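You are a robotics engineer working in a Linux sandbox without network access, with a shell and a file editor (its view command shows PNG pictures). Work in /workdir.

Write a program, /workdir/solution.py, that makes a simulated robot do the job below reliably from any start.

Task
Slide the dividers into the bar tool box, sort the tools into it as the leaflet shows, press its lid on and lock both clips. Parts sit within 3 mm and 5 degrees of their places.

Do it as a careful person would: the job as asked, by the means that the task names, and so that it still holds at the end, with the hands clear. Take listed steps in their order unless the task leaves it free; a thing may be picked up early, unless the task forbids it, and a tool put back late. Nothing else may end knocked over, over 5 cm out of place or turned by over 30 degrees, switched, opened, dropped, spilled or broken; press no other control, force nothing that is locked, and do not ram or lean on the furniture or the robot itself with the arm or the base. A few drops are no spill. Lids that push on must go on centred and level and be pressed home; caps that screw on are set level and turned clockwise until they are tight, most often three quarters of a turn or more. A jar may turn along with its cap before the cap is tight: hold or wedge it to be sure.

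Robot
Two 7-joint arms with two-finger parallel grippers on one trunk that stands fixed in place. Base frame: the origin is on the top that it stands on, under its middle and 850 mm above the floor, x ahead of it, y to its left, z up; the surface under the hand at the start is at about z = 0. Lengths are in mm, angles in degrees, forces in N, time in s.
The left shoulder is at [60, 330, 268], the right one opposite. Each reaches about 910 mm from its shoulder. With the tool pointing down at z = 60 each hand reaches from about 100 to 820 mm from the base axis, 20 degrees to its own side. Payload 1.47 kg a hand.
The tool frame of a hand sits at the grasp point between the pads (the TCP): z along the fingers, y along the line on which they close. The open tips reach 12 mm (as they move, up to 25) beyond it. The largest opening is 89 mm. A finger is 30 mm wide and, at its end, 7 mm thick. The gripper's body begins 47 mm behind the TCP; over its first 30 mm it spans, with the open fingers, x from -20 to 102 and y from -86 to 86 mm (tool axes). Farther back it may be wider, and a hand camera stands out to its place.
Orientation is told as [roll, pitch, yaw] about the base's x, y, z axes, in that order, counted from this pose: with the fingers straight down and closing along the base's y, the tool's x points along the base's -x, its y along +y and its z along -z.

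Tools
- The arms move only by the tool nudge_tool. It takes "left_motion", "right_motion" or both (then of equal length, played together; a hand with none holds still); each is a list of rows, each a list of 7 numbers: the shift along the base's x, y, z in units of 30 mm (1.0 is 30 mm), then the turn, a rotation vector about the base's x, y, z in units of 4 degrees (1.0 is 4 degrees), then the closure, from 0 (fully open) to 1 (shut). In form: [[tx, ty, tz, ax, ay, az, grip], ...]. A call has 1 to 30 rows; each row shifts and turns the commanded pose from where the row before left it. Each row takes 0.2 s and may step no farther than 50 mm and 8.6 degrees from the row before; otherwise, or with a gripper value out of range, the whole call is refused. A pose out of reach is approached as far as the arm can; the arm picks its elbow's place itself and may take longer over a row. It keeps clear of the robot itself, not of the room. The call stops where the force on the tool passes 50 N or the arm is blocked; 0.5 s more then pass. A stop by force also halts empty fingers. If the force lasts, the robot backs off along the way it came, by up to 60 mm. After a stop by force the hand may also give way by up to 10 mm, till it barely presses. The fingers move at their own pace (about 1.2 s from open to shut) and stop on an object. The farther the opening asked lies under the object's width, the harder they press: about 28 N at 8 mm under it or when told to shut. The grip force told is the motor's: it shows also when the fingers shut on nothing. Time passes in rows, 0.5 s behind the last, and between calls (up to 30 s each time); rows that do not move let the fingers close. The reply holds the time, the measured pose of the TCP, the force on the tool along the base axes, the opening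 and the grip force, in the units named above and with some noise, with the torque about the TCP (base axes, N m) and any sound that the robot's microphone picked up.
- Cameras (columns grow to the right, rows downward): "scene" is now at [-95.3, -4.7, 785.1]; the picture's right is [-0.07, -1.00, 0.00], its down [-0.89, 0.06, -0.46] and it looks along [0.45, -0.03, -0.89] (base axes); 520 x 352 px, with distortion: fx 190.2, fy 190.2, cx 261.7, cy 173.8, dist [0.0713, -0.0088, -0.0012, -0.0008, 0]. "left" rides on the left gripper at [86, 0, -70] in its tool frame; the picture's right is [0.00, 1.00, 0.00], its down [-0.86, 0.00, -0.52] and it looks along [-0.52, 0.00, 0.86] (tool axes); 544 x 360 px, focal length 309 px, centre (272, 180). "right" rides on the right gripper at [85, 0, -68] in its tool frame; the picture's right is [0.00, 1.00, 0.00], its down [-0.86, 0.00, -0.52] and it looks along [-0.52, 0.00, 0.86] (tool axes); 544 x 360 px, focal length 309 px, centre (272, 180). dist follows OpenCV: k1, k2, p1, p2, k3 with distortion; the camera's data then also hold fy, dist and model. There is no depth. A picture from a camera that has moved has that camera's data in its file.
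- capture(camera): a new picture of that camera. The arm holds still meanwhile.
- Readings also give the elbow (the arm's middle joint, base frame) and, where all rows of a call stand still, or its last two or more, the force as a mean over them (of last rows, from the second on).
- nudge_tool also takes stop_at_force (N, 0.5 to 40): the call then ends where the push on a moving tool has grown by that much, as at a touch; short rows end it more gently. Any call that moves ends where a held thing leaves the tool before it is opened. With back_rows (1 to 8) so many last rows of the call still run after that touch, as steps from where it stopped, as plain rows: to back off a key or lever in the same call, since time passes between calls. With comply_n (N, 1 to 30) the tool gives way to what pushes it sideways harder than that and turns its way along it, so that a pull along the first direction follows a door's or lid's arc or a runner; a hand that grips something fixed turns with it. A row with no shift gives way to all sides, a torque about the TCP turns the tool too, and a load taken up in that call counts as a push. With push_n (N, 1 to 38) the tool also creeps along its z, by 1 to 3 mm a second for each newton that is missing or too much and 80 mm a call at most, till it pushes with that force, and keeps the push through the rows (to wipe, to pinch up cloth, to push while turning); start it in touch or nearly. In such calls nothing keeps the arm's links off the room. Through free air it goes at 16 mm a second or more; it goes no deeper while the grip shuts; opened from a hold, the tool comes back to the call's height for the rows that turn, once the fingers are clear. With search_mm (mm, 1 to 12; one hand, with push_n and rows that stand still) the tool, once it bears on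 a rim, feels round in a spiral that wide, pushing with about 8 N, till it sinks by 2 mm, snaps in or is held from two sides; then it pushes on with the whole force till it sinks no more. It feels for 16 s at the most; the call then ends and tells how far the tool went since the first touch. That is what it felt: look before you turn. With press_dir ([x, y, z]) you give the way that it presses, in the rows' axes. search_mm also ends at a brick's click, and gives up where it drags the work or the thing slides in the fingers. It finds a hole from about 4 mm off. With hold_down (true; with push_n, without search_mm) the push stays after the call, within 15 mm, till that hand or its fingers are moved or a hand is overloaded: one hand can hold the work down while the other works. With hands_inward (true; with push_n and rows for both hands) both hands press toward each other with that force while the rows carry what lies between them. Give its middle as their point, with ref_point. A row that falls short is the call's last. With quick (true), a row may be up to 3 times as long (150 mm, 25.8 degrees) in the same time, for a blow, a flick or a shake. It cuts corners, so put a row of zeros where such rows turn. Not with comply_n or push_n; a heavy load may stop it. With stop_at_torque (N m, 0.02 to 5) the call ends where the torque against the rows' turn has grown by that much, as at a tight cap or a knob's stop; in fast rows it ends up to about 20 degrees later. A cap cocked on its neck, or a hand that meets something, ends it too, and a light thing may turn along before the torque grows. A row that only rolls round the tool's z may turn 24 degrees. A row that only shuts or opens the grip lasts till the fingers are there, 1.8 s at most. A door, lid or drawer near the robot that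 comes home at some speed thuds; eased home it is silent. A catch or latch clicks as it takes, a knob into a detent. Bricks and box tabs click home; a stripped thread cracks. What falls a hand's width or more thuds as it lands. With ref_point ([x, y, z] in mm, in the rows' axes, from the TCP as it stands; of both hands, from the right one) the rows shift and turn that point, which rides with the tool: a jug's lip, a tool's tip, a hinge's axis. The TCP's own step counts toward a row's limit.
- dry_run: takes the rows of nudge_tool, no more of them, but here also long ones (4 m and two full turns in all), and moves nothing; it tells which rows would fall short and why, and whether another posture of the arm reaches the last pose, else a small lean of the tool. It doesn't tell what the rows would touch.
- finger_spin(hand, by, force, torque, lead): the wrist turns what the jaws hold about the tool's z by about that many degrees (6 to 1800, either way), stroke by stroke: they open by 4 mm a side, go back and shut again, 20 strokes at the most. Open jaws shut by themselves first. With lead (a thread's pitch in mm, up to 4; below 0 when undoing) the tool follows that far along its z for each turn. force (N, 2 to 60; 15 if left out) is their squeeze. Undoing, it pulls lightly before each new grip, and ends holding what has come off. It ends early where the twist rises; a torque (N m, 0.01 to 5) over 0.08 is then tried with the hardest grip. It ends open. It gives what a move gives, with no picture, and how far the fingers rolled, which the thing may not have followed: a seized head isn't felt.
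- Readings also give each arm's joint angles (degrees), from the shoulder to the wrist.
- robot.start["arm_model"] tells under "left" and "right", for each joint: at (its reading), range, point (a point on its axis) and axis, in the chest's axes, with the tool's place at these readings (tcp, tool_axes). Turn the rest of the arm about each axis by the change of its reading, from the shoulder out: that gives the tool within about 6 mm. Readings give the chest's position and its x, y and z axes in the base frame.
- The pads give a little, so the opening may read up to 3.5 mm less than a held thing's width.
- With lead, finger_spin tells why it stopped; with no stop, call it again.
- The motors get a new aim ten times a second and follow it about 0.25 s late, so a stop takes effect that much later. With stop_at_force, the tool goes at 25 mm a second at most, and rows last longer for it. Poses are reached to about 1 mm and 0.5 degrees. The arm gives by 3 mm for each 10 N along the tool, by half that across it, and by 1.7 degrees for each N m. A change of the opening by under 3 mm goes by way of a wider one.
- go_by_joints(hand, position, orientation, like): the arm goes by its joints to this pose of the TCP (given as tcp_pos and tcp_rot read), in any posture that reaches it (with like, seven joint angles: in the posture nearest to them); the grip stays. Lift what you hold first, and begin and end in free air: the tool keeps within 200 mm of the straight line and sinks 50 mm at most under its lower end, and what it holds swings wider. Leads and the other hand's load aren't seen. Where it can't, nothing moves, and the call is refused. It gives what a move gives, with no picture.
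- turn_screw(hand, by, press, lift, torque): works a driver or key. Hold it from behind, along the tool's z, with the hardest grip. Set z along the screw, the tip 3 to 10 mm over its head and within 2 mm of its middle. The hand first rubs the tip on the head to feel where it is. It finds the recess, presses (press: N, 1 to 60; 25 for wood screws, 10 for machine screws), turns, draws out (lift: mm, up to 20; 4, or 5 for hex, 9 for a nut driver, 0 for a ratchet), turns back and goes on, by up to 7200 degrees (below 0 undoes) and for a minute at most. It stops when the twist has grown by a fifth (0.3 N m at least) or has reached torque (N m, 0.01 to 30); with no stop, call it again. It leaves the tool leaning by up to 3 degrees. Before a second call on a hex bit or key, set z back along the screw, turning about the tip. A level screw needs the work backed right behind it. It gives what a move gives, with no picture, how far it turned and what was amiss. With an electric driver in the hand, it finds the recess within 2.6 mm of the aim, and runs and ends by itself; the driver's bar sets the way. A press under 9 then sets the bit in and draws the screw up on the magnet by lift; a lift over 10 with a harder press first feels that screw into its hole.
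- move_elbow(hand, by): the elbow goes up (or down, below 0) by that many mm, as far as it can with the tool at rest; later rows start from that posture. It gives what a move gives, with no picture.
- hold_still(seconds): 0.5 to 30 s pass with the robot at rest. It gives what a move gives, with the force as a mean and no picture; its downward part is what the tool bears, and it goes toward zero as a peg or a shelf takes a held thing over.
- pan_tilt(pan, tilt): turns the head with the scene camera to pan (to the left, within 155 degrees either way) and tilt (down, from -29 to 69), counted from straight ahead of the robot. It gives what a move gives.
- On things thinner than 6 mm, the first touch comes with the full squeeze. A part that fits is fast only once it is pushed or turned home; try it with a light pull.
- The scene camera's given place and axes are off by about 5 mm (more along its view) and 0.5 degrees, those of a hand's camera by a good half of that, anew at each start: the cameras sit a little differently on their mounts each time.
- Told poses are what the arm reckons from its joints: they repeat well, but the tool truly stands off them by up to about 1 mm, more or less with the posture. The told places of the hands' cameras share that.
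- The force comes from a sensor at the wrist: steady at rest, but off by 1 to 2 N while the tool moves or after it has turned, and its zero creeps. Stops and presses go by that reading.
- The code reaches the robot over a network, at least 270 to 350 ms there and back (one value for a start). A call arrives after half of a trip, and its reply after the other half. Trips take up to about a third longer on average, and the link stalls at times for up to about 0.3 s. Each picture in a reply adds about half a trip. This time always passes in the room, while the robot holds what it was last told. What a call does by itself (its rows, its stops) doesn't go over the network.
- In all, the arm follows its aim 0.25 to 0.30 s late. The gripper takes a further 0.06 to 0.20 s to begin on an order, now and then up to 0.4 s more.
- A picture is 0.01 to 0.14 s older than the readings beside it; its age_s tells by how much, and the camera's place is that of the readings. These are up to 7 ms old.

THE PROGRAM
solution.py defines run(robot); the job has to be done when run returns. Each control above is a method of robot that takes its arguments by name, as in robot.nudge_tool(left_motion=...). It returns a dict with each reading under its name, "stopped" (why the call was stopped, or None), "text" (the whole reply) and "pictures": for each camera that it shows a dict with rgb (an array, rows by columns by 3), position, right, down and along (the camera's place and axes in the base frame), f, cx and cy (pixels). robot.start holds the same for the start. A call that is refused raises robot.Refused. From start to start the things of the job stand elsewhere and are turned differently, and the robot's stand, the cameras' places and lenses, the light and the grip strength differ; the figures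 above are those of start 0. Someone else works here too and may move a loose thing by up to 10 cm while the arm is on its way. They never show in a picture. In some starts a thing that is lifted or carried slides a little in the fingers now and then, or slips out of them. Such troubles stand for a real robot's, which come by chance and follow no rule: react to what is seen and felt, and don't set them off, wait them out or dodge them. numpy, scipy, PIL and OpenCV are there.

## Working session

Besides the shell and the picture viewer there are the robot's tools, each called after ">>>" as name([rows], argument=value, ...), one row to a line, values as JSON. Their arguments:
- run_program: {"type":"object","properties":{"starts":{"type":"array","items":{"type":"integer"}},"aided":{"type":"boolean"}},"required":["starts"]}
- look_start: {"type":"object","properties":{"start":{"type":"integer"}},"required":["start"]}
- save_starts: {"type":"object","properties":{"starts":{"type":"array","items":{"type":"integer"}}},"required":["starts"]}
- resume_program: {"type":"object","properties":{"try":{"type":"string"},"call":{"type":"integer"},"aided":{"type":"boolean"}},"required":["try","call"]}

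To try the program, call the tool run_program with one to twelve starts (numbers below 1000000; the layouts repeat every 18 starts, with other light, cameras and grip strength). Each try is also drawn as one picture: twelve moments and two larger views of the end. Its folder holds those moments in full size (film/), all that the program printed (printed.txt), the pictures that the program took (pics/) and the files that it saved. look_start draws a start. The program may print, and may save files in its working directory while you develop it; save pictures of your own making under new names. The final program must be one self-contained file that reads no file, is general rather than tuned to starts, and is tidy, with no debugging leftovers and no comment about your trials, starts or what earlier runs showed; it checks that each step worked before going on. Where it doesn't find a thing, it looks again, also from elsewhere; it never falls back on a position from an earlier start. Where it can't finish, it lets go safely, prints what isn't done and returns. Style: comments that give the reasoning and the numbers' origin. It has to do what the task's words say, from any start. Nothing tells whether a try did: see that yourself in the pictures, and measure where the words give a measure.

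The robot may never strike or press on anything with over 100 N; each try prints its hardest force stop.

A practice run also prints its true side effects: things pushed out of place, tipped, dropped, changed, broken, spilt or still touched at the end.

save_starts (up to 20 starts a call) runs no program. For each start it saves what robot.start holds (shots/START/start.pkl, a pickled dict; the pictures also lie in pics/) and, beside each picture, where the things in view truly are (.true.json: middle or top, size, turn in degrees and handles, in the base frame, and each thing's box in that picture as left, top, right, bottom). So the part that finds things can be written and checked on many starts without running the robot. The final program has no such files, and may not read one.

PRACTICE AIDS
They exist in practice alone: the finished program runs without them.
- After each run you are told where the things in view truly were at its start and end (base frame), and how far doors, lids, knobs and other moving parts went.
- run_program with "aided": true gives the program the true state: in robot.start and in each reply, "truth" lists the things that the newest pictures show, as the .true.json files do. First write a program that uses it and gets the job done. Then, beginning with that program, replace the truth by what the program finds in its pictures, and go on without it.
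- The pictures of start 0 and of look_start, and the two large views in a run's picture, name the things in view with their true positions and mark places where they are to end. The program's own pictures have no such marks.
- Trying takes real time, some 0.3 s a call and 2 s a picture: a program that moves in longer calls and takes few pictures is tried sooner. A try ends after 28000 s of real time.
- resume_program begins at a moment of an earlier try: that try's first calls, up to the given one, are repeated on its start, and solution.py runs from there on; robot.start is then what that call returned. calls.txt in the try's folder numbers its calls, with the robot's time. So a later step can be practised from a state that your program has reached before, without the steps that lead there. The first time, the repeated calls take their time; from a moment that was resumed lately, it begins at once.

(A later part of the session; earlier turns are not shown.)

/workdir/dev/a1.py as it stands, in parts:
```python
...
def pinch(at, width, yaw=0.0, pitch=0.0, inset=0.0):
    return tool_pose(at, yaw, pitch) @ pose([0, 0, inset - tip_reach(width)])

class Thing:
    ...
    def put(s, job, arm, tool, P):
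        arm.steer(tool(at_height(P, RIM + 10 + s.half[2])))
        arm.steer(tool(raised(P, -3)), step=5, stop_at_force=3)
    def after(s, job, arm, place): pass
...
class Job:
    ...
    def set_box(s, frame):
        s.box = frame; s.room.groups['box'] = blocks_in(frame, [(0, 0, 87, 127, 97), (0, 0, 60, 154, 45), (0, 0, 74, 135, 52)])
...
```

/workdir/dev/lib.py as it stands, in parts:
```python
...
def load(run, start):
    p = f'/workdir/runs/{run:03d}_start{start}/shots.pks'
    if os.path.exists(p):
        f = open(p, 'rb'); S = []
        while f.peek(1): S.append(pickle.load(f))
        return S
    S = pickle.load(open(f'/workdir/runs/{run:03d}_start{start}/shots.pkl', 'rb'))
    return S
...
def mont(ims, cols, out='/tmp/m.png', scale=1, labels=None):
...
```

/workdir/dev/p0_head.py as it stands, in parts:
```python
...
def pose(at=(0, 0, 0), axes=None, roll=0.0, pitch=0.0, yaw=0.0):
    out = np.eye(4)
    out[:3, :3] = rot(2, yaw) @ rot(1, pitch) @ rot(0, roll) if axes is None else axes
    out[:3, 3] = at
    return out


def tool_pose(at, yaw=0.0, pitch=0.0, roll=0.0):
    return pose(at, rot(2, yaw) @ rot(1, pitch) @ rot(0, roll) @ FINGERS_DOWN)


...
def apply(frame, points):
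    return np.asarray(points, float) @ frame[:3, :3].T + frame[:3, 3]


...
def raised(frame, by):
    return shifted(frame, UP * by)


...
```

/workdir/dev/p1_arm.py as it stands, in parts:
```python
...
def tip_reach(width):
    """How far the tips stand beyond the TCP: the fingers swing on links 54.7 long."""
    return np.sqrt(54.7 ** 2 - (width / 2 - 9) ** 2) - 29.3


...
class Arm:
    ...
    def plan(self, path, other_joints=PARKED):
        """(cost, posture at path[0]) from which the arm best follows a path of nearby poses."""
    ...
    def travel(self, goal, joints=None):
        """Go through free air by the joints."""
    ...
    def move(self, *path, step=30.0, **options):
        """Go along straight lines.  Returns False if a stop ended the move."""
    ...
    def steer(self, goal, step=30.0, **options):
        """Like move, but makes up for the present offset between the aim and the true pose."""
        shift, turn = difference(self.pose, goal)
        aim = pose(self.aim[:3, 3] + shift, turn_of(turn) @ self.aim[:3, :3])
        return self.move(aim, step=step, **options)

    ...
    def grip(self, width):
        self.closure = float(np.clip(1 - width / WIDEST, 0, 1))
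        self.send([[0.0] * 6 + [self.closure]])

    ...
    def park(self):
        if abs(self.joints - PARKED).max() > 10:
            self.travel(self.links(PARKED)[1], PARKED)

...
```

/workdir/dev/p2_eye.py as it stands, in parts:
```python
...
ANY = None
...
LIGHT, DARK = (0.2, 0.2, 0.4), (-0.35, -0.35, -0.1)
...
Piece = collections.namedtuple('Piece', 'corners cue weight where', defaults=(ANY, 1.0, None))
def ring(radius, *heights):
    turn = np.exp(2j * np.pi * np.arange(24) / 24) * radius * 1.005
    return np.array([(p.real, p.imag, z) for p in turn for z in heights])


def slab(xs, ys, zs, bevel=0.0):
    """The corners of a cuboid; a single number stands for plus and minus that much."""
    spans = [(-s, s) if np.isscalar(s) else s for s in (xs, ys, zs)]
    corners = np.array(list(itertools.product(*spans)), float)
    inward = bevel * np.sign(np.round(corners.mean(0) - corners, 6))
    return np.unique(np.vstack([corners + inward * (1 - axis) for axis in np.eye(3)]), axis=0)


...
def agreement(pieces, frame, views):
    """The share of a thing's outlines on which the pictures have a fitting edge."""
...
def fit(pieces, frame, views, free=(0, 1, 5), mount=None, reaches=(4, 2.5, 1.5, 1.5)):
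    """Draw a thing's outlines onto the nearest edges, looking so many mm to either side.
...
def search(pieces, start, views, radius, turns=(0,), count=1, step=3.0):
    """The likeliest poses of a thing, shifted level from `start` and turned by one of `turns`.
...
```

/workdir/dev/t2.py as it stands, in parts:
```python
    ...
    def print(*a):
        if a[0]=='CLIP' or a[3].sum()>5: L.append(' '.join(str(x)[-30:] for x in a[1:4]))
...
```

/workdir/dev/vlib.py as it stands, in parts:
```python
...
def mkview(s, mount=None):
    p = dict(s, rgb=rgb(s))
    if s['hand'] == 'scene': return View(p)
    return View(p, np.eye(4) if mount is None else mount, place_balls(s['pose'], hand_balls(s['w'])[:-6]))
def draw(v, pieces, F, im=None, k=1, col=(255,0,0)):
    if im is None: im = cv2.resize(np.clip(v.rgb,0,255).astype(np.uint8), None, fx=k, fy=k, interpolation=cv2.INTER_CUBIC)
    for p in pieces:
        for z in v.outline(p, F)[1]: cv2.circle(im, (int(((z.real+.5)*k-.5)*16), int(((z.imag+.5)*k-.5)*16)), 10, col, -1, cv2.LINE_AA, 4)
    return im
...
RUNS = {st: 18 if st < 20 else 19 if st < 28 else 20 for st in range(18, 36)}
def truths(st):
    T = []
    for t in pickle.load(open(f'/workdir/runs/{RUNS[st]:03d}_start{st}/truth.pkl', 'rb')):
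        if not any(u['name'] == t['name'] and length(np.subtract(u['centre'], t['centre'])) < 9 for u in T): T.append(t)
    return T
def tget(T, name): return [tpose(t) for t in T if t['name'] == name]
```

```bash
cd /workdir/dev; sed -i 's/WARM/YELLOW/' models.py; python v4.py rack black 2>&1 | sed 's/np.float..//g' | cut -c1-150| tail -8
cat > v5.py <<'EOF'
from vlib import *
sheet=apply(pose(pitch=27),slab((0,),210,148.5))
LEAF=[Piece(sheet,LIGHT)]
# the two long edges, each on its own level
EDG=[Piece(slab((-67,67),210,(z,)),LIGHT,1,lambda p,z=z:p[:,0]*np.sign(z)>40) for z in(-132,132)]
JUG=[Piece(ring(92,298),LIGHT),Piece(np.vstack([ring(96,270,295),ring(72,0)]),ANY)]
JUG2=[Piece(p.corners*[.95,.95,.9],p.cue) for p in JUG]
PAIR=JUG+[Piece(p.corners+[144,-130,0],p.cue) for p in JUG2]
ims=[]
for st in RUNS:
    S=load(RUNS[st],st); T=truths(st); v=mkview(S[0]); o=[]
    for P,Q,F,r,turns in((EDG,LEAF,pose([650,0,133]),(200,500),range(-24,25,2)),(JUG,JUG,pose([600,0,0]),(300,700),(0,)),(JUG2,JUG2,pose([600,0,0]),(300,700),(0,))):
        C=[fit(Q,c,[v],(0,1,5) if len(turns)>1 else (0,1),reaches=(12,8,8)) for c in search(P,F,[v],r,turns,4,step=5)]
        a=np.array([agreement(Q,c,[v]) for c in C]); o.append((C[a.argmax()],np.sort(a)[::-1][:2],Q))
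    L=tget(T,'tool box leaflet'); P=tget(T,'water pitcher lid')[0][:2,3]
    print(st,int(v.focal),(o[0][0][:2,3]-L[0][:2,3]).round() if L else '',o[0][1],(o[1][0][:2,3]-P).round(),o[1][1],(o[2][0][:2,3]-P-[144,-130]).round(),o[2][1])
    im=None
    for F,a,Q in o: im=draw(v,Q,F,im,2)
    ims.append(im[:330,130:660])
mont(ims[:3],3)
EOF
python v5.py | tr -s ' '
```

```text
20 black [((0.46), 6), ((0.48), 215), ((0.26), 174), ((0.27), 154), ((0.23), 168)]
28 black [((0.58), 7), ((0.33), 180), ((0.29), 186), ((0.41), 210), ((0.39), 114)]
29 black [((0.48), 8), ((0.28), 211), ((0.28), 211), ((0.35), 217), ((0.27), 116)]
black true [0.   0.52 0.63] false [0.39 0.45 0.51] rank 0.0 time [0.43 0.04]
rack true [0.81 0.83 0.85] false [0.57 0.59 0.65] rank 4.0 time [1.91 0.1 ]
18 226 [1. 0.52] [-3. -8.] [0.89 0.74] [ 0. -9.] [0.96 0.58]
19 194 [-21. 4.] [0.99 0.54] [ 107. -144.] [0.77 0.66] [10. 8.] [0.93 0.52]
20 263 [0.99 0.48] [ 4. 11.] [0.78 0.73] [24. 9.] [0.84 0.49]
21 267 [ -3. -12.] [0.83 0.77] [11. -8.] [0.8 0.75] [ 30. -11.] [0.86 0.49]
22 227 [-17. -5.] [0.98 0.51] [4. 2.] [0.88 0.77] [14. 3.] [0.95 0.47]
23 213 [1. 0.57] [3. 2.] [0.9 0.77] [15. 0.] [0.95 0.53]
24 267 [-2. -8.] [0.61 0.38] [ 134. -135.] [0.86 0.56] [28. 9.] [0.75 0.47]
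25 210 [-0. 3.] [0.75 0.7 ] [ 127. -146.] [0.83 0.83] [33. 5.] [0.96 0.52]
26 236 [-22. 3.] [0.96 0.47] [ 105. -144.] [0.79 0.72] [8. 9.] [0.98 0.54]
27 251 [0.95 0.47] [3. 4.] [0.87 0.72] [-1. 1.] [0.97 0.56]
28 203 [-11. -3.] [0.99 0.51] [13. 6.] [0.85 0.76] [18. 1.] [0.91 0.54]
29 192 [-10. 4.] [0.8 0.47] [ 115. -147.] [0.77 0.76] [15. -0.] [0.96 0.5 ]
30 189 [0.89 0.44] [ 114. -142.] [0.79 0.76] [20. 2.] [0.93 0.53]
31 229 [-5. -1.] [1. 0.49] [12. 3.] [0.88 0.74] [19. 3.] [0.96 0.49]
32 236 [-4. 3.] [0.75 0.71] [ 135. -138.] [0.79 0.6 ] [32. 3.] [0.84 0.5 ]
33 251 [-14. 6.] [0.93 0.5 ] [ 111. -144.] [0.76 0.63] [17. 9.] [0.95 0.49]
34 205 [-22. -1.] [1. 0.59] [6. 9.] [0.79 0.75] [5. 2.] [0.94 0.52]
35 206 [-18. -8.] [1. 0.5] [ 8. -1.] [0.81 0.74] [10. -6.] [0.93 0.54]
```

View /tmp/m.png

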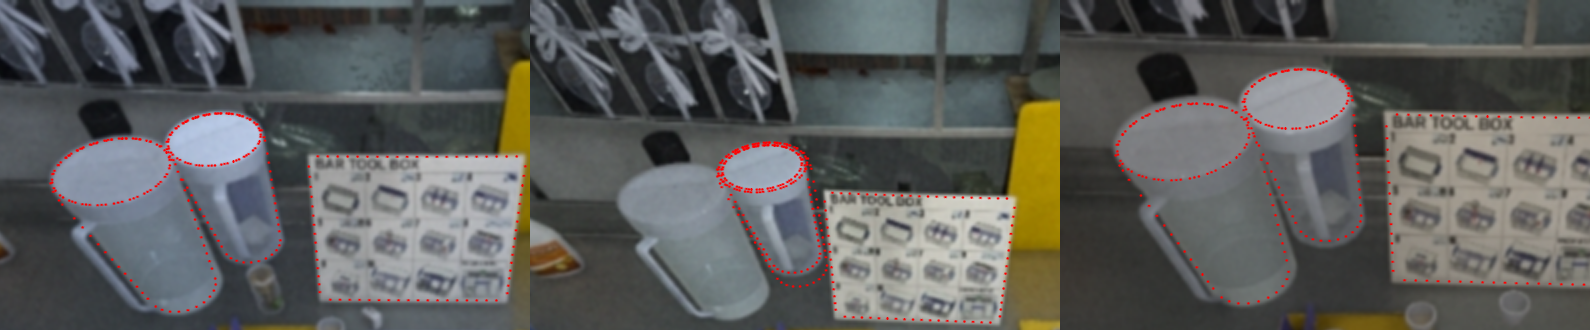

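```bash
cd /workdir/dev
awk '/CHOOSE cross divider0/,/CHOOSE short/' ../runs/017_start11/log.txt | grep -E "INHAND|RESULT" | grep -v captu | sed -E 's/ t=[0-9.]+//; s/T\[[^]]*\]//; s/stop_at_force/F/' | cut -c1-170 | tail -18; grep -B3 -m1 "left the tool" ../runs/017_start8/log.txt | sed -E 's/T\[[^]]*\]//' | cut -c1-190
```

```text
   #40 nudge r  d=[0.0,0.0,14.0] [256.3,294.7,80.0] [0.0,-0.1,-179.0] F[-0.1,0.2,-0.4]  w=2.9/24.4 INHAND[1,-1,0] tilt 0/0
   #41 nudge r  d=[0.0,0.0,99.7] [255.7,293.8,178.7] [0.2,-0.1,-179.0] F[0.2,-0.3,-0.6]  w=2.9/24.9 INHAND[0,-1,0] tilt 0/0
   #43 go_by r  [219.4,-51.2,179.5] [0.2,-0.1,174.1] F[0.0,-0.1,-0.4]  w=2.9/24.8 q[61,-26,0,150,0,56,66] INHAND[1,-1,3] tilt 3/0
   #45 nudge r  d=[2.9,0.4,-24.3] [221.9,-50.4,154.6] [0.0,-0.1,174.1] F[0.4,0.3,-0.5]  w=2.9/24.9 INHAND[1,0,3] tilt 3/0
   #46 nudge r {'F': 3} d=[0.4,-0.4,-25.4] [223.1,-50.7,129.1] [-0.2,-0.2,173.6] F[-0.4,0.0,-0.3]  w=2.9/25.0 INHAND[2,0,2] tilt 3/0
   #47 nudge r  d=[-4.9,0.3,0.1] [218.3,-49.9,129.6] [-0.2,-0.1,174.1] F[-0.2,0.2,-0.2]  w=2.9/24.7 INHAND[2,-1,3] tilt 3/0
   #48 nudge r {'F': 6} d=[1.4,-0.2,-70.4] [219.8,-51.2,117.2] [-0.2,-0.1,174.1] F[0.2,-0.7,1.2]  w=2.9/25.2 INHAND[1,-1,3] tilt 4/0 stopped in row 6 (right hand): FORCE
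RESULT [('cross divider', [-404.0, 124.0, 34.0], 0, None), ('cross divider', [-41.0, -15.0, 59.0], 30, None)]
   #64 nudge l  d=[0.0,0.0,14.0] [361.1,297.3,81.0] [0.1,0.0,-179.2] F[0.0,0.4,-0.4]  w=2.9/25.4 INHAND[0,0,1] tilt 0/0
   #65 nudge l  d=[0.0,0.0,100.0] [360.4,297.5,180.4] [0.1,0.0,-179.2] F[-0.1,0.2,-0.5]  w=2.9/24.7 INHAND[1,0,0] tilt 0/0
   #67 go_by l  [344.3,71.1,240.7] [1.7,-1.5,177.1] F[0.2,0.1,-0.4]  w=2.9/24.2 q[51,-17,-9,132,0,65,40] INHAND[1,0,1] tilt 2/2
   #68 go_by l  [165.2,-126.4,179.8] [0.0,-0.1,173.8] F[-0.2,-0.1,-0.4]  w=2.9/24.7 q[86,3,-9,122,1,55,70] INHAND[1,0,0] tilt 0/0
   #70 nudge l  d=[3.8,-0.2,-23.9] [169.7,-126.5,155.9] [0.1,-0.1,173.8] F[0.0,0.1,-0.4]  w=2.9/24.0 INHAND[0,0,0] tilt 0/0
   #71 nudge l {'F': 3} d=[-0.7,-0.1,-26.0] [169.4,-126.0,129.5] [0.1,0.4,174.3] F[0.0,0.2,-0.2]  w=2.9/25.3 INHAND[0,0,0] tilt 0/0
   #72 nudge l  d=[-4.6,-0.1,0.4] [164.6,-125.9,131.1] [0.1,-0.1,173.8] F[0.1,-0.1,-0.3]  w=2.9/24.9 INHAND[1,0,1] tilt 0/0
   #73 nudge l {'F': 6} d=[1.2,0.4,-70.5] [166.1,-126.3,64.2] [0.1,-0.1,173.9] F[0.0,0.1,1.0]  w=2.9/24.6 INHAND[1,-1,0] tilt 0/0 stopped in row 17 (left hand): FORCE
RESULT [('cross divider', [41.0, -24.0, 32.0], 0, None), ('cross divider', [-40.0, -15.0, 59.0], 30, None)]
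   #134 nudge l  d=[0.0,0.0,14.0] t=228.8 [257.2,487.9,63.0] [0.1,0.0,-64.1] F[0.0,-0.2,-0.2]  w=17.1/23.2 INHAND[0,-1,0] tilt 0/0
   #135 nudge l  d=[0.0,0.0,106.2] t=230.4 [256.7,487.5,170.0] [0.1,0.0,-64.1] F[0.0,0.0,0.0]  w=16.5/0.1 INHAND[-18,1,121] tilt 0/0 heard: thud
   #136 captu l {'camera': 'left'} INHAND[-23,2,121] tilt 0/0
   #137 go_by l  t=232.0 [256.7,487.5,169.8] [0.1,0.0,-64.1] F[0.0,0.1,0.0]  w=0.0/18.9 q[-80,-53,38,160,32,69,49] INHAND[-23,2,120] tilt 0/0 stopped (left hand): the held thing left the too
```

```bash
cd /workdir/dev; grep -n -B3 -m1 "^CLIP " ../runs/017_start2/log.txt | cut -c1-90; cat > x11.py <<'EOF'
def clip_path(pitch, bite=1.2):
    out = []
    for angle in (149.5, 135, 120, 105, 90, 75, 60, 45, 30, 15, -6):
        lip, heel = apply(pose([130.5, 0, 70], pitch=angle), [[-12, 0, 24.5], [0.5, 0, 23]])
        z = min(lip[2] - 9, 88) if angle > 25 else 88
        out.append((max(p[0] - max(p[2] - z, 0) * np.tan(np.radians(pitch)) for p in (lip, heel)) - bite, z))
    return out
def run(robot):
    job = Job(robot); L, R = job.arms
    for a in job.arms: a.closure = 1 - a.width / 89
    def state():
        T = robot.capture(camera='scene')['truth'] + robot.capture(camera=arm.name)['truth']
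        print('STATE', {t['name'][:5]: t.get('now') or (t['centre'], t['yaw']) for t in T if 'clip' in t['name'] or 'bar' in t['name']})
    for a in job.arms: a.park()
    t = [t for t in robot.capture(camera='scene')['truth'] if t['name'] == 'bar tool box'][0]; job.set_box(pose([*t['centre'][:2], 0], yaw=t['yaw']))
    for end, arm, p in ((0, R, 0), (180, L, 15)):
        E = job.box @ pose(yaw=end); H = arm.other
        g = min((E @ pinch([-80, 32, 90], 0, y) for y in (90, -90)), key=lambda g: H.plan([g])[0])
        H.grip(0); H.travel(raised(g, 60)); H.steer(raised(g, 12)); H.move(raised(g, -12), step=3, stop_at_force=4); H.move(raised(H.aim, -7), step=2)
        f = lambda u, z: E @ tool_pose([u, 32, z], 0, p) @ pose([-15, 0, -tip_reach(0)], yaw=180)
        arm.grip(0); arm.travel(f(162, 135)); P = clip_path(p); print(np.round(P, 1).tolist())
        arm.steer(f(160, P[0][1])); arm.steer(f(*P[0]), step=3)
        for k in (1, 4, 7): arm.move(*[f(*q) for q in P[k:k + 3]], step=4, stop_at_force=18); state()
        arm.move(f(*P[-1]), step=3, stop_at_force=18); state(); arm.move(f(145, 95), step=5); arm.move(f(160, 135)); arm.park()
        H.move(raised(H.aim, 8), step=2); H.move(raised(H.aim, 60)); H.park(); state()
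def finish(): pass
EOF
cat p0_head.py p2_eye.py p1_arm.py a1.py x11.py dbg.py | sed "s/self.camera = inverse.*/self.camera = None/" > ../solution.py
```

```text
364-   #324 go_by r  t=550.9 [347.2,-161.6,215.6] [-0.1,31.2,5.9] F[-4.4,1.2,-0.2] T[-0.18
365-   #325 captu r {'camera': 'right'}
366-RESULT [('tool box lid', [0.0, -0.0, 97.0], 0, None)]
367:CLIP 0 right [ 40.    0.  180.   27.8   0.    0.5]
```

```bash
cd /workdir/dev; wc -l *.py; cat p0_head.py p1_arm.py
```

```text
   246 a1.py
    39 base0.py
    57 cal1.py
    63 cal2.py
    49 cal3.py
    48 dbg.py
    14 e1.py
    33 e2.py
    27 e3.py
    46 e4.py
    47 kin0.py
    21 lib.py
    17 models.py
    13 mont.py
   107 p0_head.py
   386 p1_arm.py
   226 p2_eye.py
     8 t1.py
    18 t2.py
    21 t3.py
    17 v1.py
    11 v2.py
    25 v3.py
    22 v4.py
    20 v5.py
    21 viz.py
    24 vlib.py
    32 x0.py
    16 x1.py
    25 x10.py
    26 x11.py
    37 x2.py
    29 x3.py
    22 x4.py
    20 x5.py
    22 x6.py
    21 x7.py
    14 x8.py
    14 x9.py
  1904 total
"""Pack the bar tool box as its leaflet shows, press the lid on and lock both clips.

Lengths are in mm, angles in degrees, forces in N.  A pose is a 4 x 4 matrix.  The box's own
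frame has its origin on the table under the box's middle, x along the long side and y toward
the back, that is away from the label, as in the leaflet's view from above.
"""
import collections
import itertools

import cv2
import numpy as np
from scipy.spatial.transform import Rotation


class Trouble(Exception):
    """A step has not worked; the text says what was seen or felt."""


class Lost(Trouble):
    """The thing that was carried is no longer between the fingers."""


class NoWay(Trouble):
    """The arm cannot get to a pose with room to spare; it has not moved."""


# ---------------------------------------------------------------------------------------------
# Poses
# ---------------------------------------------------------------------------------------------

UP = np.array([0.0, 0.0, 1.0])
FINGERS_DOWN = np.diag([-1.0, 1.0, -1.0])       # the tool's axes at roll = pitch = yaw = 0


def rot(axis, angle):
    """Turn about x, y or z (axis 0, 1, 2); an array of angles gives an array of matrices."""
    angle = np.radians(np.asarray(angle, float))
    i, j = (axis + 1) % 3, (axis + 2) % 3
    out = np.zeros(angle.shape + (3, 3))
    out[..., axis, axis] = 1
    out[..., i, i] = out[..., j, j] = np.cos(angle)
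    out[..., j, i] = np.sin(angle)
    out[..., i, j] = -np.sin(angle)
    return out


def pose(at=(0, 0, 0), axes=None, roll=0.0, pitch=0.0, yaw=0.0):
    out = np.eye(4)
    out[:3, :3] = rot(2, yaw) @ rot(1, pitch) @ rot(0, roll) if axes is None else axes
    out[:3, 3] = at
    return out


def tool_pose(at, yaw=0.0, pitch=0.0, roll=0.0):
    return pose(at, rot(2, yaw) @ rot(1, pitch) @ rot(0, roll) @ FINGERS_DOWN)


def inverse(frame):
    return pose(-frame[:3, 3] @ frame[:3, :3], frame[:3, :3].T)


def apply(frame, points):
    return np.asarray(points, float) @ frame[:3, :3].T + frame[:3, 3]


def shifted(frame, by):
    return pose(frame[:3, 3] + by, frame[:3, :3])


def raised(frame, by):
    return shifted(frame, UP * by)


def at_height(frame, z):
    return raised(frame, z - frame[2, 3])


def turn_of(vector):
    return Rotation.from_rotvec(vector, degrees=True).as_matrix()


def difference(start, end):
    """The shift and the rotation vector, in base axes, that lead from one pose to another."""
    turn = Rotation.from_matrix(end[:3, :3] @ start[:3, :3].T)
    return end[:3, 3] - start[:3, 3], turn.as_rotvec(degrees=True)


def heading(vector):
    return float(np.degrees(np.arctan2(vector[1], vector[0])))


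def angle_between(a, b):
    return float(np.degrees(np.arccos(np.clip(np.dot(a, b), -1, 1))))


def wrap(angle, period=360.0):
    return (angle + period / 2) % period - period / 2


def length(vectors):
    return np.linalg.norm(vectors, axis=-1)


def unit(vectors):
    return vectors / np.maximum(length(vectors), 1e-9)[..., None]


# ---------------------------------------------------------------------------------------------
# The room, as far as the arms have to keep clear of it
# ---------------------------------------------------------------------------------------------

def block(x, y, top, half_x=0.0, half_y=0.0, radius=0.0, yaw=0.0, foot=-100.0):
    """An upright block with rounded corners; with a radius alone it is a cylinder."""
    return [x, y, np.cos(np.radians(yaw)), np.sin(np.radians(yaw)), half_x, half_y, radius,
            foot, top]


def blocks_in(frame, parts):
    """Blocks (x, y, top, half_x, half_y) that are given in the frame of an upright thing."""
    return [block(*apply(frame, part[:3]), *part[3:], yaw=heading(frame[:, 0])) for part in parts]


class Room:
    """Named groups of blocks above the table."""

    def __init__(self):
        # The robot's own camera mast: a round foot, a plate and a pole that leans backward.
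        pole = [block(-0.13 * (z - 100), 0, z + 45, radius=26, foot=z - 45)
                for z in range(140, 800, 90)]
        self.groups = {'mast': [block(0, 0, 90, radius=48), block(-19, 0, 108, 91, 25, foot=85),
                                block(-95, 0, 860, radius=70, foot=720)] + pole}

    def gaps(self, balls, ignore=(), extra=()):
        """Distance from each ball (x, y, z, radius) to the nearest block."""
        rows = [b for name, group in self.groups.items() if name not in ignore for b in group]
        return self.gaps_to(balls, rows + list(extra))

    @staticmethod
    def gaps_to(balls, blocks):
        x, y, cos, sin, half_x, half_y, radius, foot, top = np.array(blocks).T
        dx, dy, z = balls[..., :1] - x, balls[..., 1:2] - y, balls[..., 2:3]
        along, across = abs(dx * cos + dy * sin) - half_x, abs(dy * cos - dx * sin) - half_y
        side = (np.hypot(np.maximum(along, 0), np.maximum(across, 0))
                + np.minimum(np.maximum(along, across), 0) - radius)
        over = np.maximum(z - top, foot - z)
        gap = (np.hypot(np.maximum(side, 0), np.maximum(over, 0))
               + np.minimum(np.maximum(side, over), 0))
        return gap.min(-1) - balls[..., 3]


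# ---------------------------------------------------------------------------------------------
# The arms
# ---------------------------------------------------------------------------------------------

WIDEST = 89.0
# The links with all joints at zero, worked out from robot.start["arm_model"].
UPPER_ARM = np.array([52.5, 0.0, 293.05])
FOREARM = np.array([-77.5, 0.0, 342.55])
WRIST_TO_TCP = np.array([-76.0, 0.0, 246.9])
TOOL_ON_FLANGE = np.diag([-1.0, -1.0, 1.0])
ELBOW, WRIST = 2, 7                             # rows of Arm.links()
PARKED = np.array([-50.0, -38, 0, 120, 0, 98, 0])       # folded to its own side, hand 410 high


def tip_reach(width):
    """How far the tips stand beyond the TCP: the fingers swing on links 54.7 long."""
    return np.sqrt(54.7 ** 2 - (width / 2 - 9) ** 2) - 29.3


def hand_balls(width):
    """The hand as balls in the tool's frame, measured in pictures from the other hand."""
    tip, half = tip_reach(width), width / 2
    side = [(x, half + 3.5, tip - up, 3.5) for x in (-12, 0, 12) for up in (3.5, 14, 25, 36)]
    side += [(x, half + 8, tip - up, 5.5) for x in (-4, 4) for up in (15, 24, 33)]
    side += [(x, half + out, tip - up, 7) for x in (-8, 8)
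             for out, up in ((10, 45), (18, 54), (27, 62))]
    side += [(0, 46 + 0.72 * half, -43 - 0.45 * half, 9), (0, 38 + 0.86 * half, tip - 66, 8)]
    side += [(0, y, z, r) for z, r in ((-67, 21), (-90, 27), (-118, 34)) for y in (10, 53 - r)]
    middle = [(-39, 0, -88, 19), (-39, 0, -108, 19),            # the box on the hand's back
              (88, 0, -72, 21), (62, 0, -92, 10),               # the camera and its stalk
              (0, 0, -160, 42), (0, 0, -200, 44)]
    return np.array(side + [(x, -y, z, r) for x, y, z, r in side] + middle, float)


def place_balls(frames, balls):
    """Balls given in a frame, in base axes; frames may be an array of poses."""
    middle = balls[:, :3] @ np.swapaxes(frames[..., :3, :3], -1, -2) + frames[..., None, :3, 3]
    return np.concatenate([middle, np.broadcast_to(balls[:, 3:], middle.shape[:-1] + (1,))], -1)


def ball_gap(some, others):
    apart = length(some[..., :, None, :3] - others[..., None, :, :3])
    return (apart - some[..., :, None, 3] - others[..., None, :, 3]).min((-1, -2))


class Arm:
    """One arm: its readings, its postures and its moves."""

    def __init__(self, robot, name, room):
        self.robot, self.name, self.room = robot, name, room
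        model = robot.start['arm_model'][name]
        self.side = 1 if name == 'left' else -1
        self.shoulder = np.add(model['point'][0], robot.start['chest position'])
        self.limits = np.array(model['range']).T
        # The left arm counts its four rolling joints the other way round.
        self.signs = np.array([-self.side, 1] * 3 + [-self.side])
        self.other = None
        self.closure = 0.0
        self.heard = ''             # sounds since this was last cleared
        self.load = None            # what the hand carries, as balls in the tool's frame
        self.read(robot.start)
        self.aim = self.pose        # the commanded pose, from which the next rows count
        self.camera = inverse(self.pose) @ View(robot.start['pictures'][name]).told
        self.mount = np.eye(4)      # from the camera's told pose to its true one

    def read(self, reply):
        roll, pitch, yaw = reply[self.name + '_tcp_rot']
        self.pose = tool_pose(reply[self.name + '_tcp_pos'], yaw, pitch, roll)
        self.joints = np.array(reply[self.name + '_joint angles'], float)
        self.width = reply[self.name + '_width']
        self.force = np.array(reply[self.name + '_ft_force'], float)
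        self.torque = np.array(reply[self.name + '_wrist_torque'], float)

    def take(self, reply):
        self.read(reply)
        self.other.read(reply)
        self.heard += ' '.join(line for line in reply['text'].split('\n') if 'heard' in line)
        return reply

    # Kinematics

    def links(self, joints):
        """The arm as balls from the upper arm to the wrist, and the tool's pose."""
        q = np.asarray(joints) * self.signs
        upper = rot(2, q[..., 0]) @ rot(1, q[..., 1]) @ rot(2, q[..., 2])
        fore = upper @ rot(1, q[..., 3])
        last = fore @ rot(2, q[..., 4]) @ rot(1, q[..., 5])
        elbow = self.shoulder + upper @ UPPER_ARM
        wrist = elbow + fore @ FOREARM
        middles = [self.shoulder + upper @ (UP * z) for z in (100, 200)] + [elbow]
        middles += [elbow + fore @ np.array([-77.5, 0, z]) for z in (60, 130, 200, 270)]
        middles += [wrist, wrist + last @ np.array([-70.0, 0, 10])]
        radii = np.array([70, 65, 85, 65, 55, 55, 60, 65, 52.0])[:, None]
        middles = np.stack(middles, -2)
        balls = np.concatenate([middles, np.broadcast_to(radii, middles.shape[:-1] + (1,))], -1)
        tool = np.tile(np.eye(4), q.shape[:-1] + (1, 1))
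        tool[..., :3, :3] = last @ rot(2, q[..., 6]) @ TOOL_ON_FLANGE
        tool[..., :3, 3] = wrist + last @ WRIST_TO_TCP
        return balls, tool

    def postures(self, goal):
        """All postures that reach a pose, solved in closed form for each angle of joint 7."""
        q7 = np.arange(-172.0, 173, 2)
        last = goal[:3, :3] @ TOOL_ON_FLANGE @ rot(2, -q7)
        span = goal[:3, 3] - last @ WRIST_TO_TCP - self.shoulder
        a, b = length(UPPER_ARM), length(FOREARM)
        found = []
        with np.errstate(invalid='ignore', divide='ignore'):
            q4 = np.degrees(np.arccos(((span ** 2).sum(1) - a * a - b * b) / (2 * a * b))
                            + np.arctan2(*UPPER_ARM[::2]) - np.arctan2(*FOREARM[::2]))
            in_fore = rot(1, -q4) @ UPPER_ARM + FOREARM
            in_last = np.einsum('nji,nj->ni', last, span)
            first = np.degrees(np.arcsin(-in_last[:, 1] / in_fore[:, 0]))
            for q5, sign in itertools.product((first, wrap(180 - first)), (1, -1)):
                q6 = np.degrees(np.arctan2(in_fore[:, 0] * np.cos(np.radians(q5)), in_fore[:, 2])
                                - np.arctan2(in_last[:, 0], in_last[:, 2]))
                upper = last @ rot(1, -q6) @ rot(2, -q5) @ rot(1, -q4)
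                q1 = np.degrees(np.arctan2(sign * upper[:, 1, 2], sign * upper[:, 0, 2]))
                q2 = sign * np.degrees(np.arccos(np.clip(upper[:, 2, 2], -1, 1)))
                q3 = np.degrees(np.arctan2(sign * upper[:, 2, 1], -sign * upper[:, 2, 0]))
                found.append(np.stack([q1, q2, q3, q4, q5, wrap(q6), q7], 1))
        found = np.vstack(found) * self.signs
        # Upper arm and forearm are never rolled over: getting there would swing the hand widely.
        plain = (abs(found[:, [0, 2, 4]]) < (125, 100, 125)).all(1)
        return found[plain & (self.margin(found) > 2)]

    def margin(self, joints):
        return np.minimum(joints - self.limits[0], self.limits[1] - joints).min(-1)

    def body(self, joints=None):
        balls, tool = self.links(self.joints if joints is None else joints)
        return np.vstack([balls, place_balls(tool, hand_balls(self.width))])

    def column(self):
        return [block(*self.shoulder[:2], top, radius=radius, foot=foot)
                for foot, top, radius in ((0, 12, 64), (0, 170, 50), (170, 330, 75))]

    def columns(self):
        return self.column() + self.other.column()

    def link_gap(self, balls):
        """Least distance of the links to the room, the table and the two arms' columns."""
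        outer = balls[..., ELBOW + 3:, :]
        return np.minimum.reduce([self.room.gaps(balls[..., :ELBOW + 3, :]).min(-1),
                                  self.room.gaps(outer, extra=self.columns()).min(-1),
                                  (balls[..., 2] - balls[..., 3]).min(-1)])

    def hand_gap(self, frames, width, ignore=(), load=None):
        """Least distance of the hand, and of its load, to the room."""
        balls = hand_balls(width) if load is None else np.vstack([hand_balls(width), load])
        balls = place_balls(frames, balls)
        return np.minimum(self.room.gaps(balls, ignore, self.columns()),
                          balls[..., 2] - balls[..., 3] + 6).min(-1)

    def plan(self, path, other_joints=PARKED):
        """(cost, posture at path[0]) from which the arm best follows a path of nearby poses."""
        other = self.other.body(other_joints)
        first = self.postures(path[0])
        hands = place_balls(np.array(path), hand_balls(WIDEST))
        # The robot lets a hand come no nearer than about 55 to the other arm's column.
        if not len(first) or Room.gaps_to(hands, self.other.column()).min() < 58:
            return np.inf, None
        first = joints = first[np.argsort(self.strain(first))[:90:3]]
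        worst = np.zeros(len(first))
        for index, goal in enumerate(path):
            if index:
                options = self.postures(goal)
                if not len(options):
                    return np.inf, None
                steps = length(joints[:, None] - options)
                joints = options[steps.argmin(1)]
                worst = np.where(steps.min(1) > 90, np.inf, worst)
            balls = self.links(joints)[0]
            apart = np.minimum(ball_gap(balls, other), ball_gap(hands[index], other))
            gap = np.minimum(self.link_gap(balls), apart - 10)
            cost = self.strain(joints) + np.maximum(50 - gap, 0) / 12
            worst = np.maximum(worst, np.where(gap < 8, np.inf, cost))
        return worst.min(), first[worst.argmin()]

    def strain(self, joints):
        """Small with the elbow on top, the joints far from their stops and the arm bent."""
        return ((joints[..., 2] / 60) ** 2 + (joints[..., 4] / 80) ** 2
                + (joints[..., 6] / 250) ** 2 + (np.maximum(25 - self.margin(joints), 0) / 10) ** 2
                + (np.maximum(60 - joints[..., 3], 0) / 15) ** 2
                + (np.maximum(joints[..., 0] - 55, 0) / 25) ** 2
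                + (np.minimum(joints[..., 5] - 15, 0) / 40) ** 2)

    def way_gap(self, start, end):
        """Room to spare while the joints run evenly from one posture to another."""
        count = int(abs(end - start).max() / 4) + 3
        balls, tools = self.links(np.linspace(start, end, count))
        hand = place_balls(tools, hand_balls(self.width)[::3])
        gap = np.minimum.reduce([
            self.link_gap(balls), self.hand_gap(tools, self.width, load=self.load),
            ball_gap(np.concatenate([balls, hand], 1), self.other.body()),
            ball_gap(hand, balls[:, :ELBOW + 1])])
        # Ends that are themselves near something must not rule the way out.
        share = np.linspace(0, 1, count)
        wanted = np.minimum(25, np.minimum(gap[0] - 4 + 40 * share, gap[-1] - 4 + 40 * share[::-1]))
        return (gap - wanted).min()

    def outward(self, point):
        """The yaw that puts the camera on the side away from the shoulder: joint 7 is then 0."""
        return heading(np.asarray(point)[:2] - self.shoulder[:2]) + 180

    def ways(self, joints):
        """Clear chains of postures that end in this one, the most direct first."""
        if self.way_gap(self.joints, joints) >= 0:
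            yield [joints]
        ends = [self.pose, self.links(joints)[1]]
        stops = []
        for rise, share in itertools.product((60, 150), (0.5, 0.0, 1.0)):
            like = self.joints + share * (joints - self.joints)
            stop = at_height(self.links(like)[1], max(e[2, 3] for e in ends) + rise)
            options = self.postures(stop)
            if len(options):
                stops.append(options[length(options - like).argmin()])
        for swing, q7 in itertools.product((35, 0, 60, -40), (self.joints[6], joints[6])):
            stops.append(np.array([swing, -35, 0, 122, 0, 93, q7]))     # folded, hand 360 high
        from_here = [s for s in stops if self.way_gap(self.joints, s) >= 0]
        to_there = [s for s in stops if self.way_gap(s, joints) >= 0]
        pairs = list(itertools.product(from_here, to_there))
        yield from ([a, joints] for a, b in pairs if a is b)
        yield from ([a, b, joints] for a, b in pairs if a is not b and self.way_gap(a, b) >= 0)

    # Moves

    def travel(self, goal, joints=None):
        """Go through free air by the joints."""
        if joints is None:
            cost, joints = self.plan([goal])
            if not np.isfinite(cost):
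                raise NoWay(f'the {self.name} arm does not reach {goal[:3, 3].round()}')
        for _ in range(3):
            began = self.joints
            for chain in itertools.islice(self.ways(joints), 6):
                try:
                    for stop in chain:
                        self.swing(stop, goal if stop is joints else self.links(stop)[1])
                    return
                except self.robot.Refused:
                    if abs(self.joints - began).max() > 1:
                        break
            else:
                break
        raise NoWay(f'the {self.name} arm finds no clear way to {goal[:3, 3].round()}')

    def swing(self, joints, goal):
        """One even run of the joints, halved while it bulges more than go_by_joints allows."""
        track = self.links(np.linspace(self.joints, joints, 11))[1]
        points = track[:, :3, 3]
        bulge = length(points - np.linspace(points[0], points[-1], 11)).max()
        if bulge > 150 or points[:, 2].min() < min(points[0, 2], points[-1, 2]) - 35:
            self.swing((self.joints + joints) / 2, track[5])
        angles = Rotation.from_matrix(goal[:3, :3] @ FINGERS_DOWN).as_euler('xyz', degrees=True)
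        reply = self.take(self.robot.go_by_joints(
            hand=self.name, position=goal[:3, 3].tolist(), orientation=angles.tolist(),
            like=joints.tolist()))
        self.aim = goal
        if self.was_stopped(reply):
            raise Trouble(f'the {self.name} arm was stopped: {reply["stopped"]}')

    def was_stopped(self, reply):
        if reply['stopped']:
            self.aim = self.pose
        return bool(reply['stopped'])

    def rows(self, path, step):
        """Rows along a path of poses, each at most `step` mm and 8 degrees long."""
        rows = []
        for start, end in zip(path, path[1:]):
            shift, turn = difference(start, end)
            count = int(max(length(shift) / step, length(turn) / min(8, step))) + 1
            rows += [(shift / count / 30).tolist() + (turn / count / 4).tolist()
                     + [self.closure]] * count
        return rows

    def send(self, rows, **options):
        return self.take(self.robot.nudge_tool(**{self.name + '_motion': rows}, **options))

    def move(self, *path, step=30.0, **options):
        """Go along straight lines.  Returns False if a stop ended the move."""
        rows = self.rows((self.aim,) + path, step)
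        self.aim = path[-1]
        for first in range(0, len(rows), 30):
            if self.was_stopped(self.send(rows[first:first + 30], **options)):
                return False
        return True

    def steer(self, goal, step=30.0, **options):
        """Like move, but makes up for the present offset between the aim and the true pose."""
        shift, turn = difference(self.pose, goal)
        aim = pose(self.aim[:3, 3] + shift, turn_of(turn) @ self.aim[:3, :3])
        return self.move(aim, step=step, **options)

    def can_follow(self, *path):
        """Ask the robot whether its own body or its joints would hold it back on this path."""
        reply = self.robot.dry_run(**{self.name + '_motion': self.rows((self.aim,) + path, 45)[:30]})
        return f'{self.name} hand would fall short' not in reply

    def grip(self, width):
        self.closure = float(np.clip(1 - width / WIDEST, 0, 1))
        self.send([[0.0] * 6 + [self.closure]])

    def rest(self, seconds=0.5):
        self.take(self.robot.hold_still(seconds=seconds))

    def park(self):
        if abs(self.joints - PARKED).max() > 10:
            self.travel(self.links(PARKED)[1], PARKED)

    # Looking

    def view(self):
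        picture = self.robot.capture(camera=self.name)['pictures'][self.name]
        hidden = hand_balls(self.width)[:-6]
        if self.load is not None:
            hidden = np.vstack([hidden, self.load])
        return View(picture, self.mount, place_balls(self.pose, hidden))

    def look(self, target, distance, spins=range(0, 360, 30), tilts=(0, 15, 30, 45)):
        """A picture of a point, from as straight above it as the room allows."""
        if self.load is None and self.width < WIDEST - 4:
            self.grip(WIDEST)
        self.other.park()
        for tilt in tilts:
            goals = np.array([pose(target, rot(2, toward) @ rot(1, tilt) @ rot(2, spin - toward))
                              @ pose(UP * distance, roll=180) @ inverse(self.camera)
                              for toward in (range(0, 360, 60) if tilt else [0]) for spin in spins])
            options = []
            for goal in goals[self.hand_gap(goals, self.width, load=self.load) > 25]:
                cost, joints = self.plan([goal])
                if cost < 9:
                    options.append((cost + abs(joints - self.joints).max() / 100, goal, joints))
            for _, goal, joints in sorted(options, key=lambda option: option[0])[:3]:
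                try:
                    self.travel(goal, joints)
                    return self.view()
                except NoWay:
                    continue
        raise NoWay(f'the {self.name} camera cannot be brought over {np.round(target)}')
```

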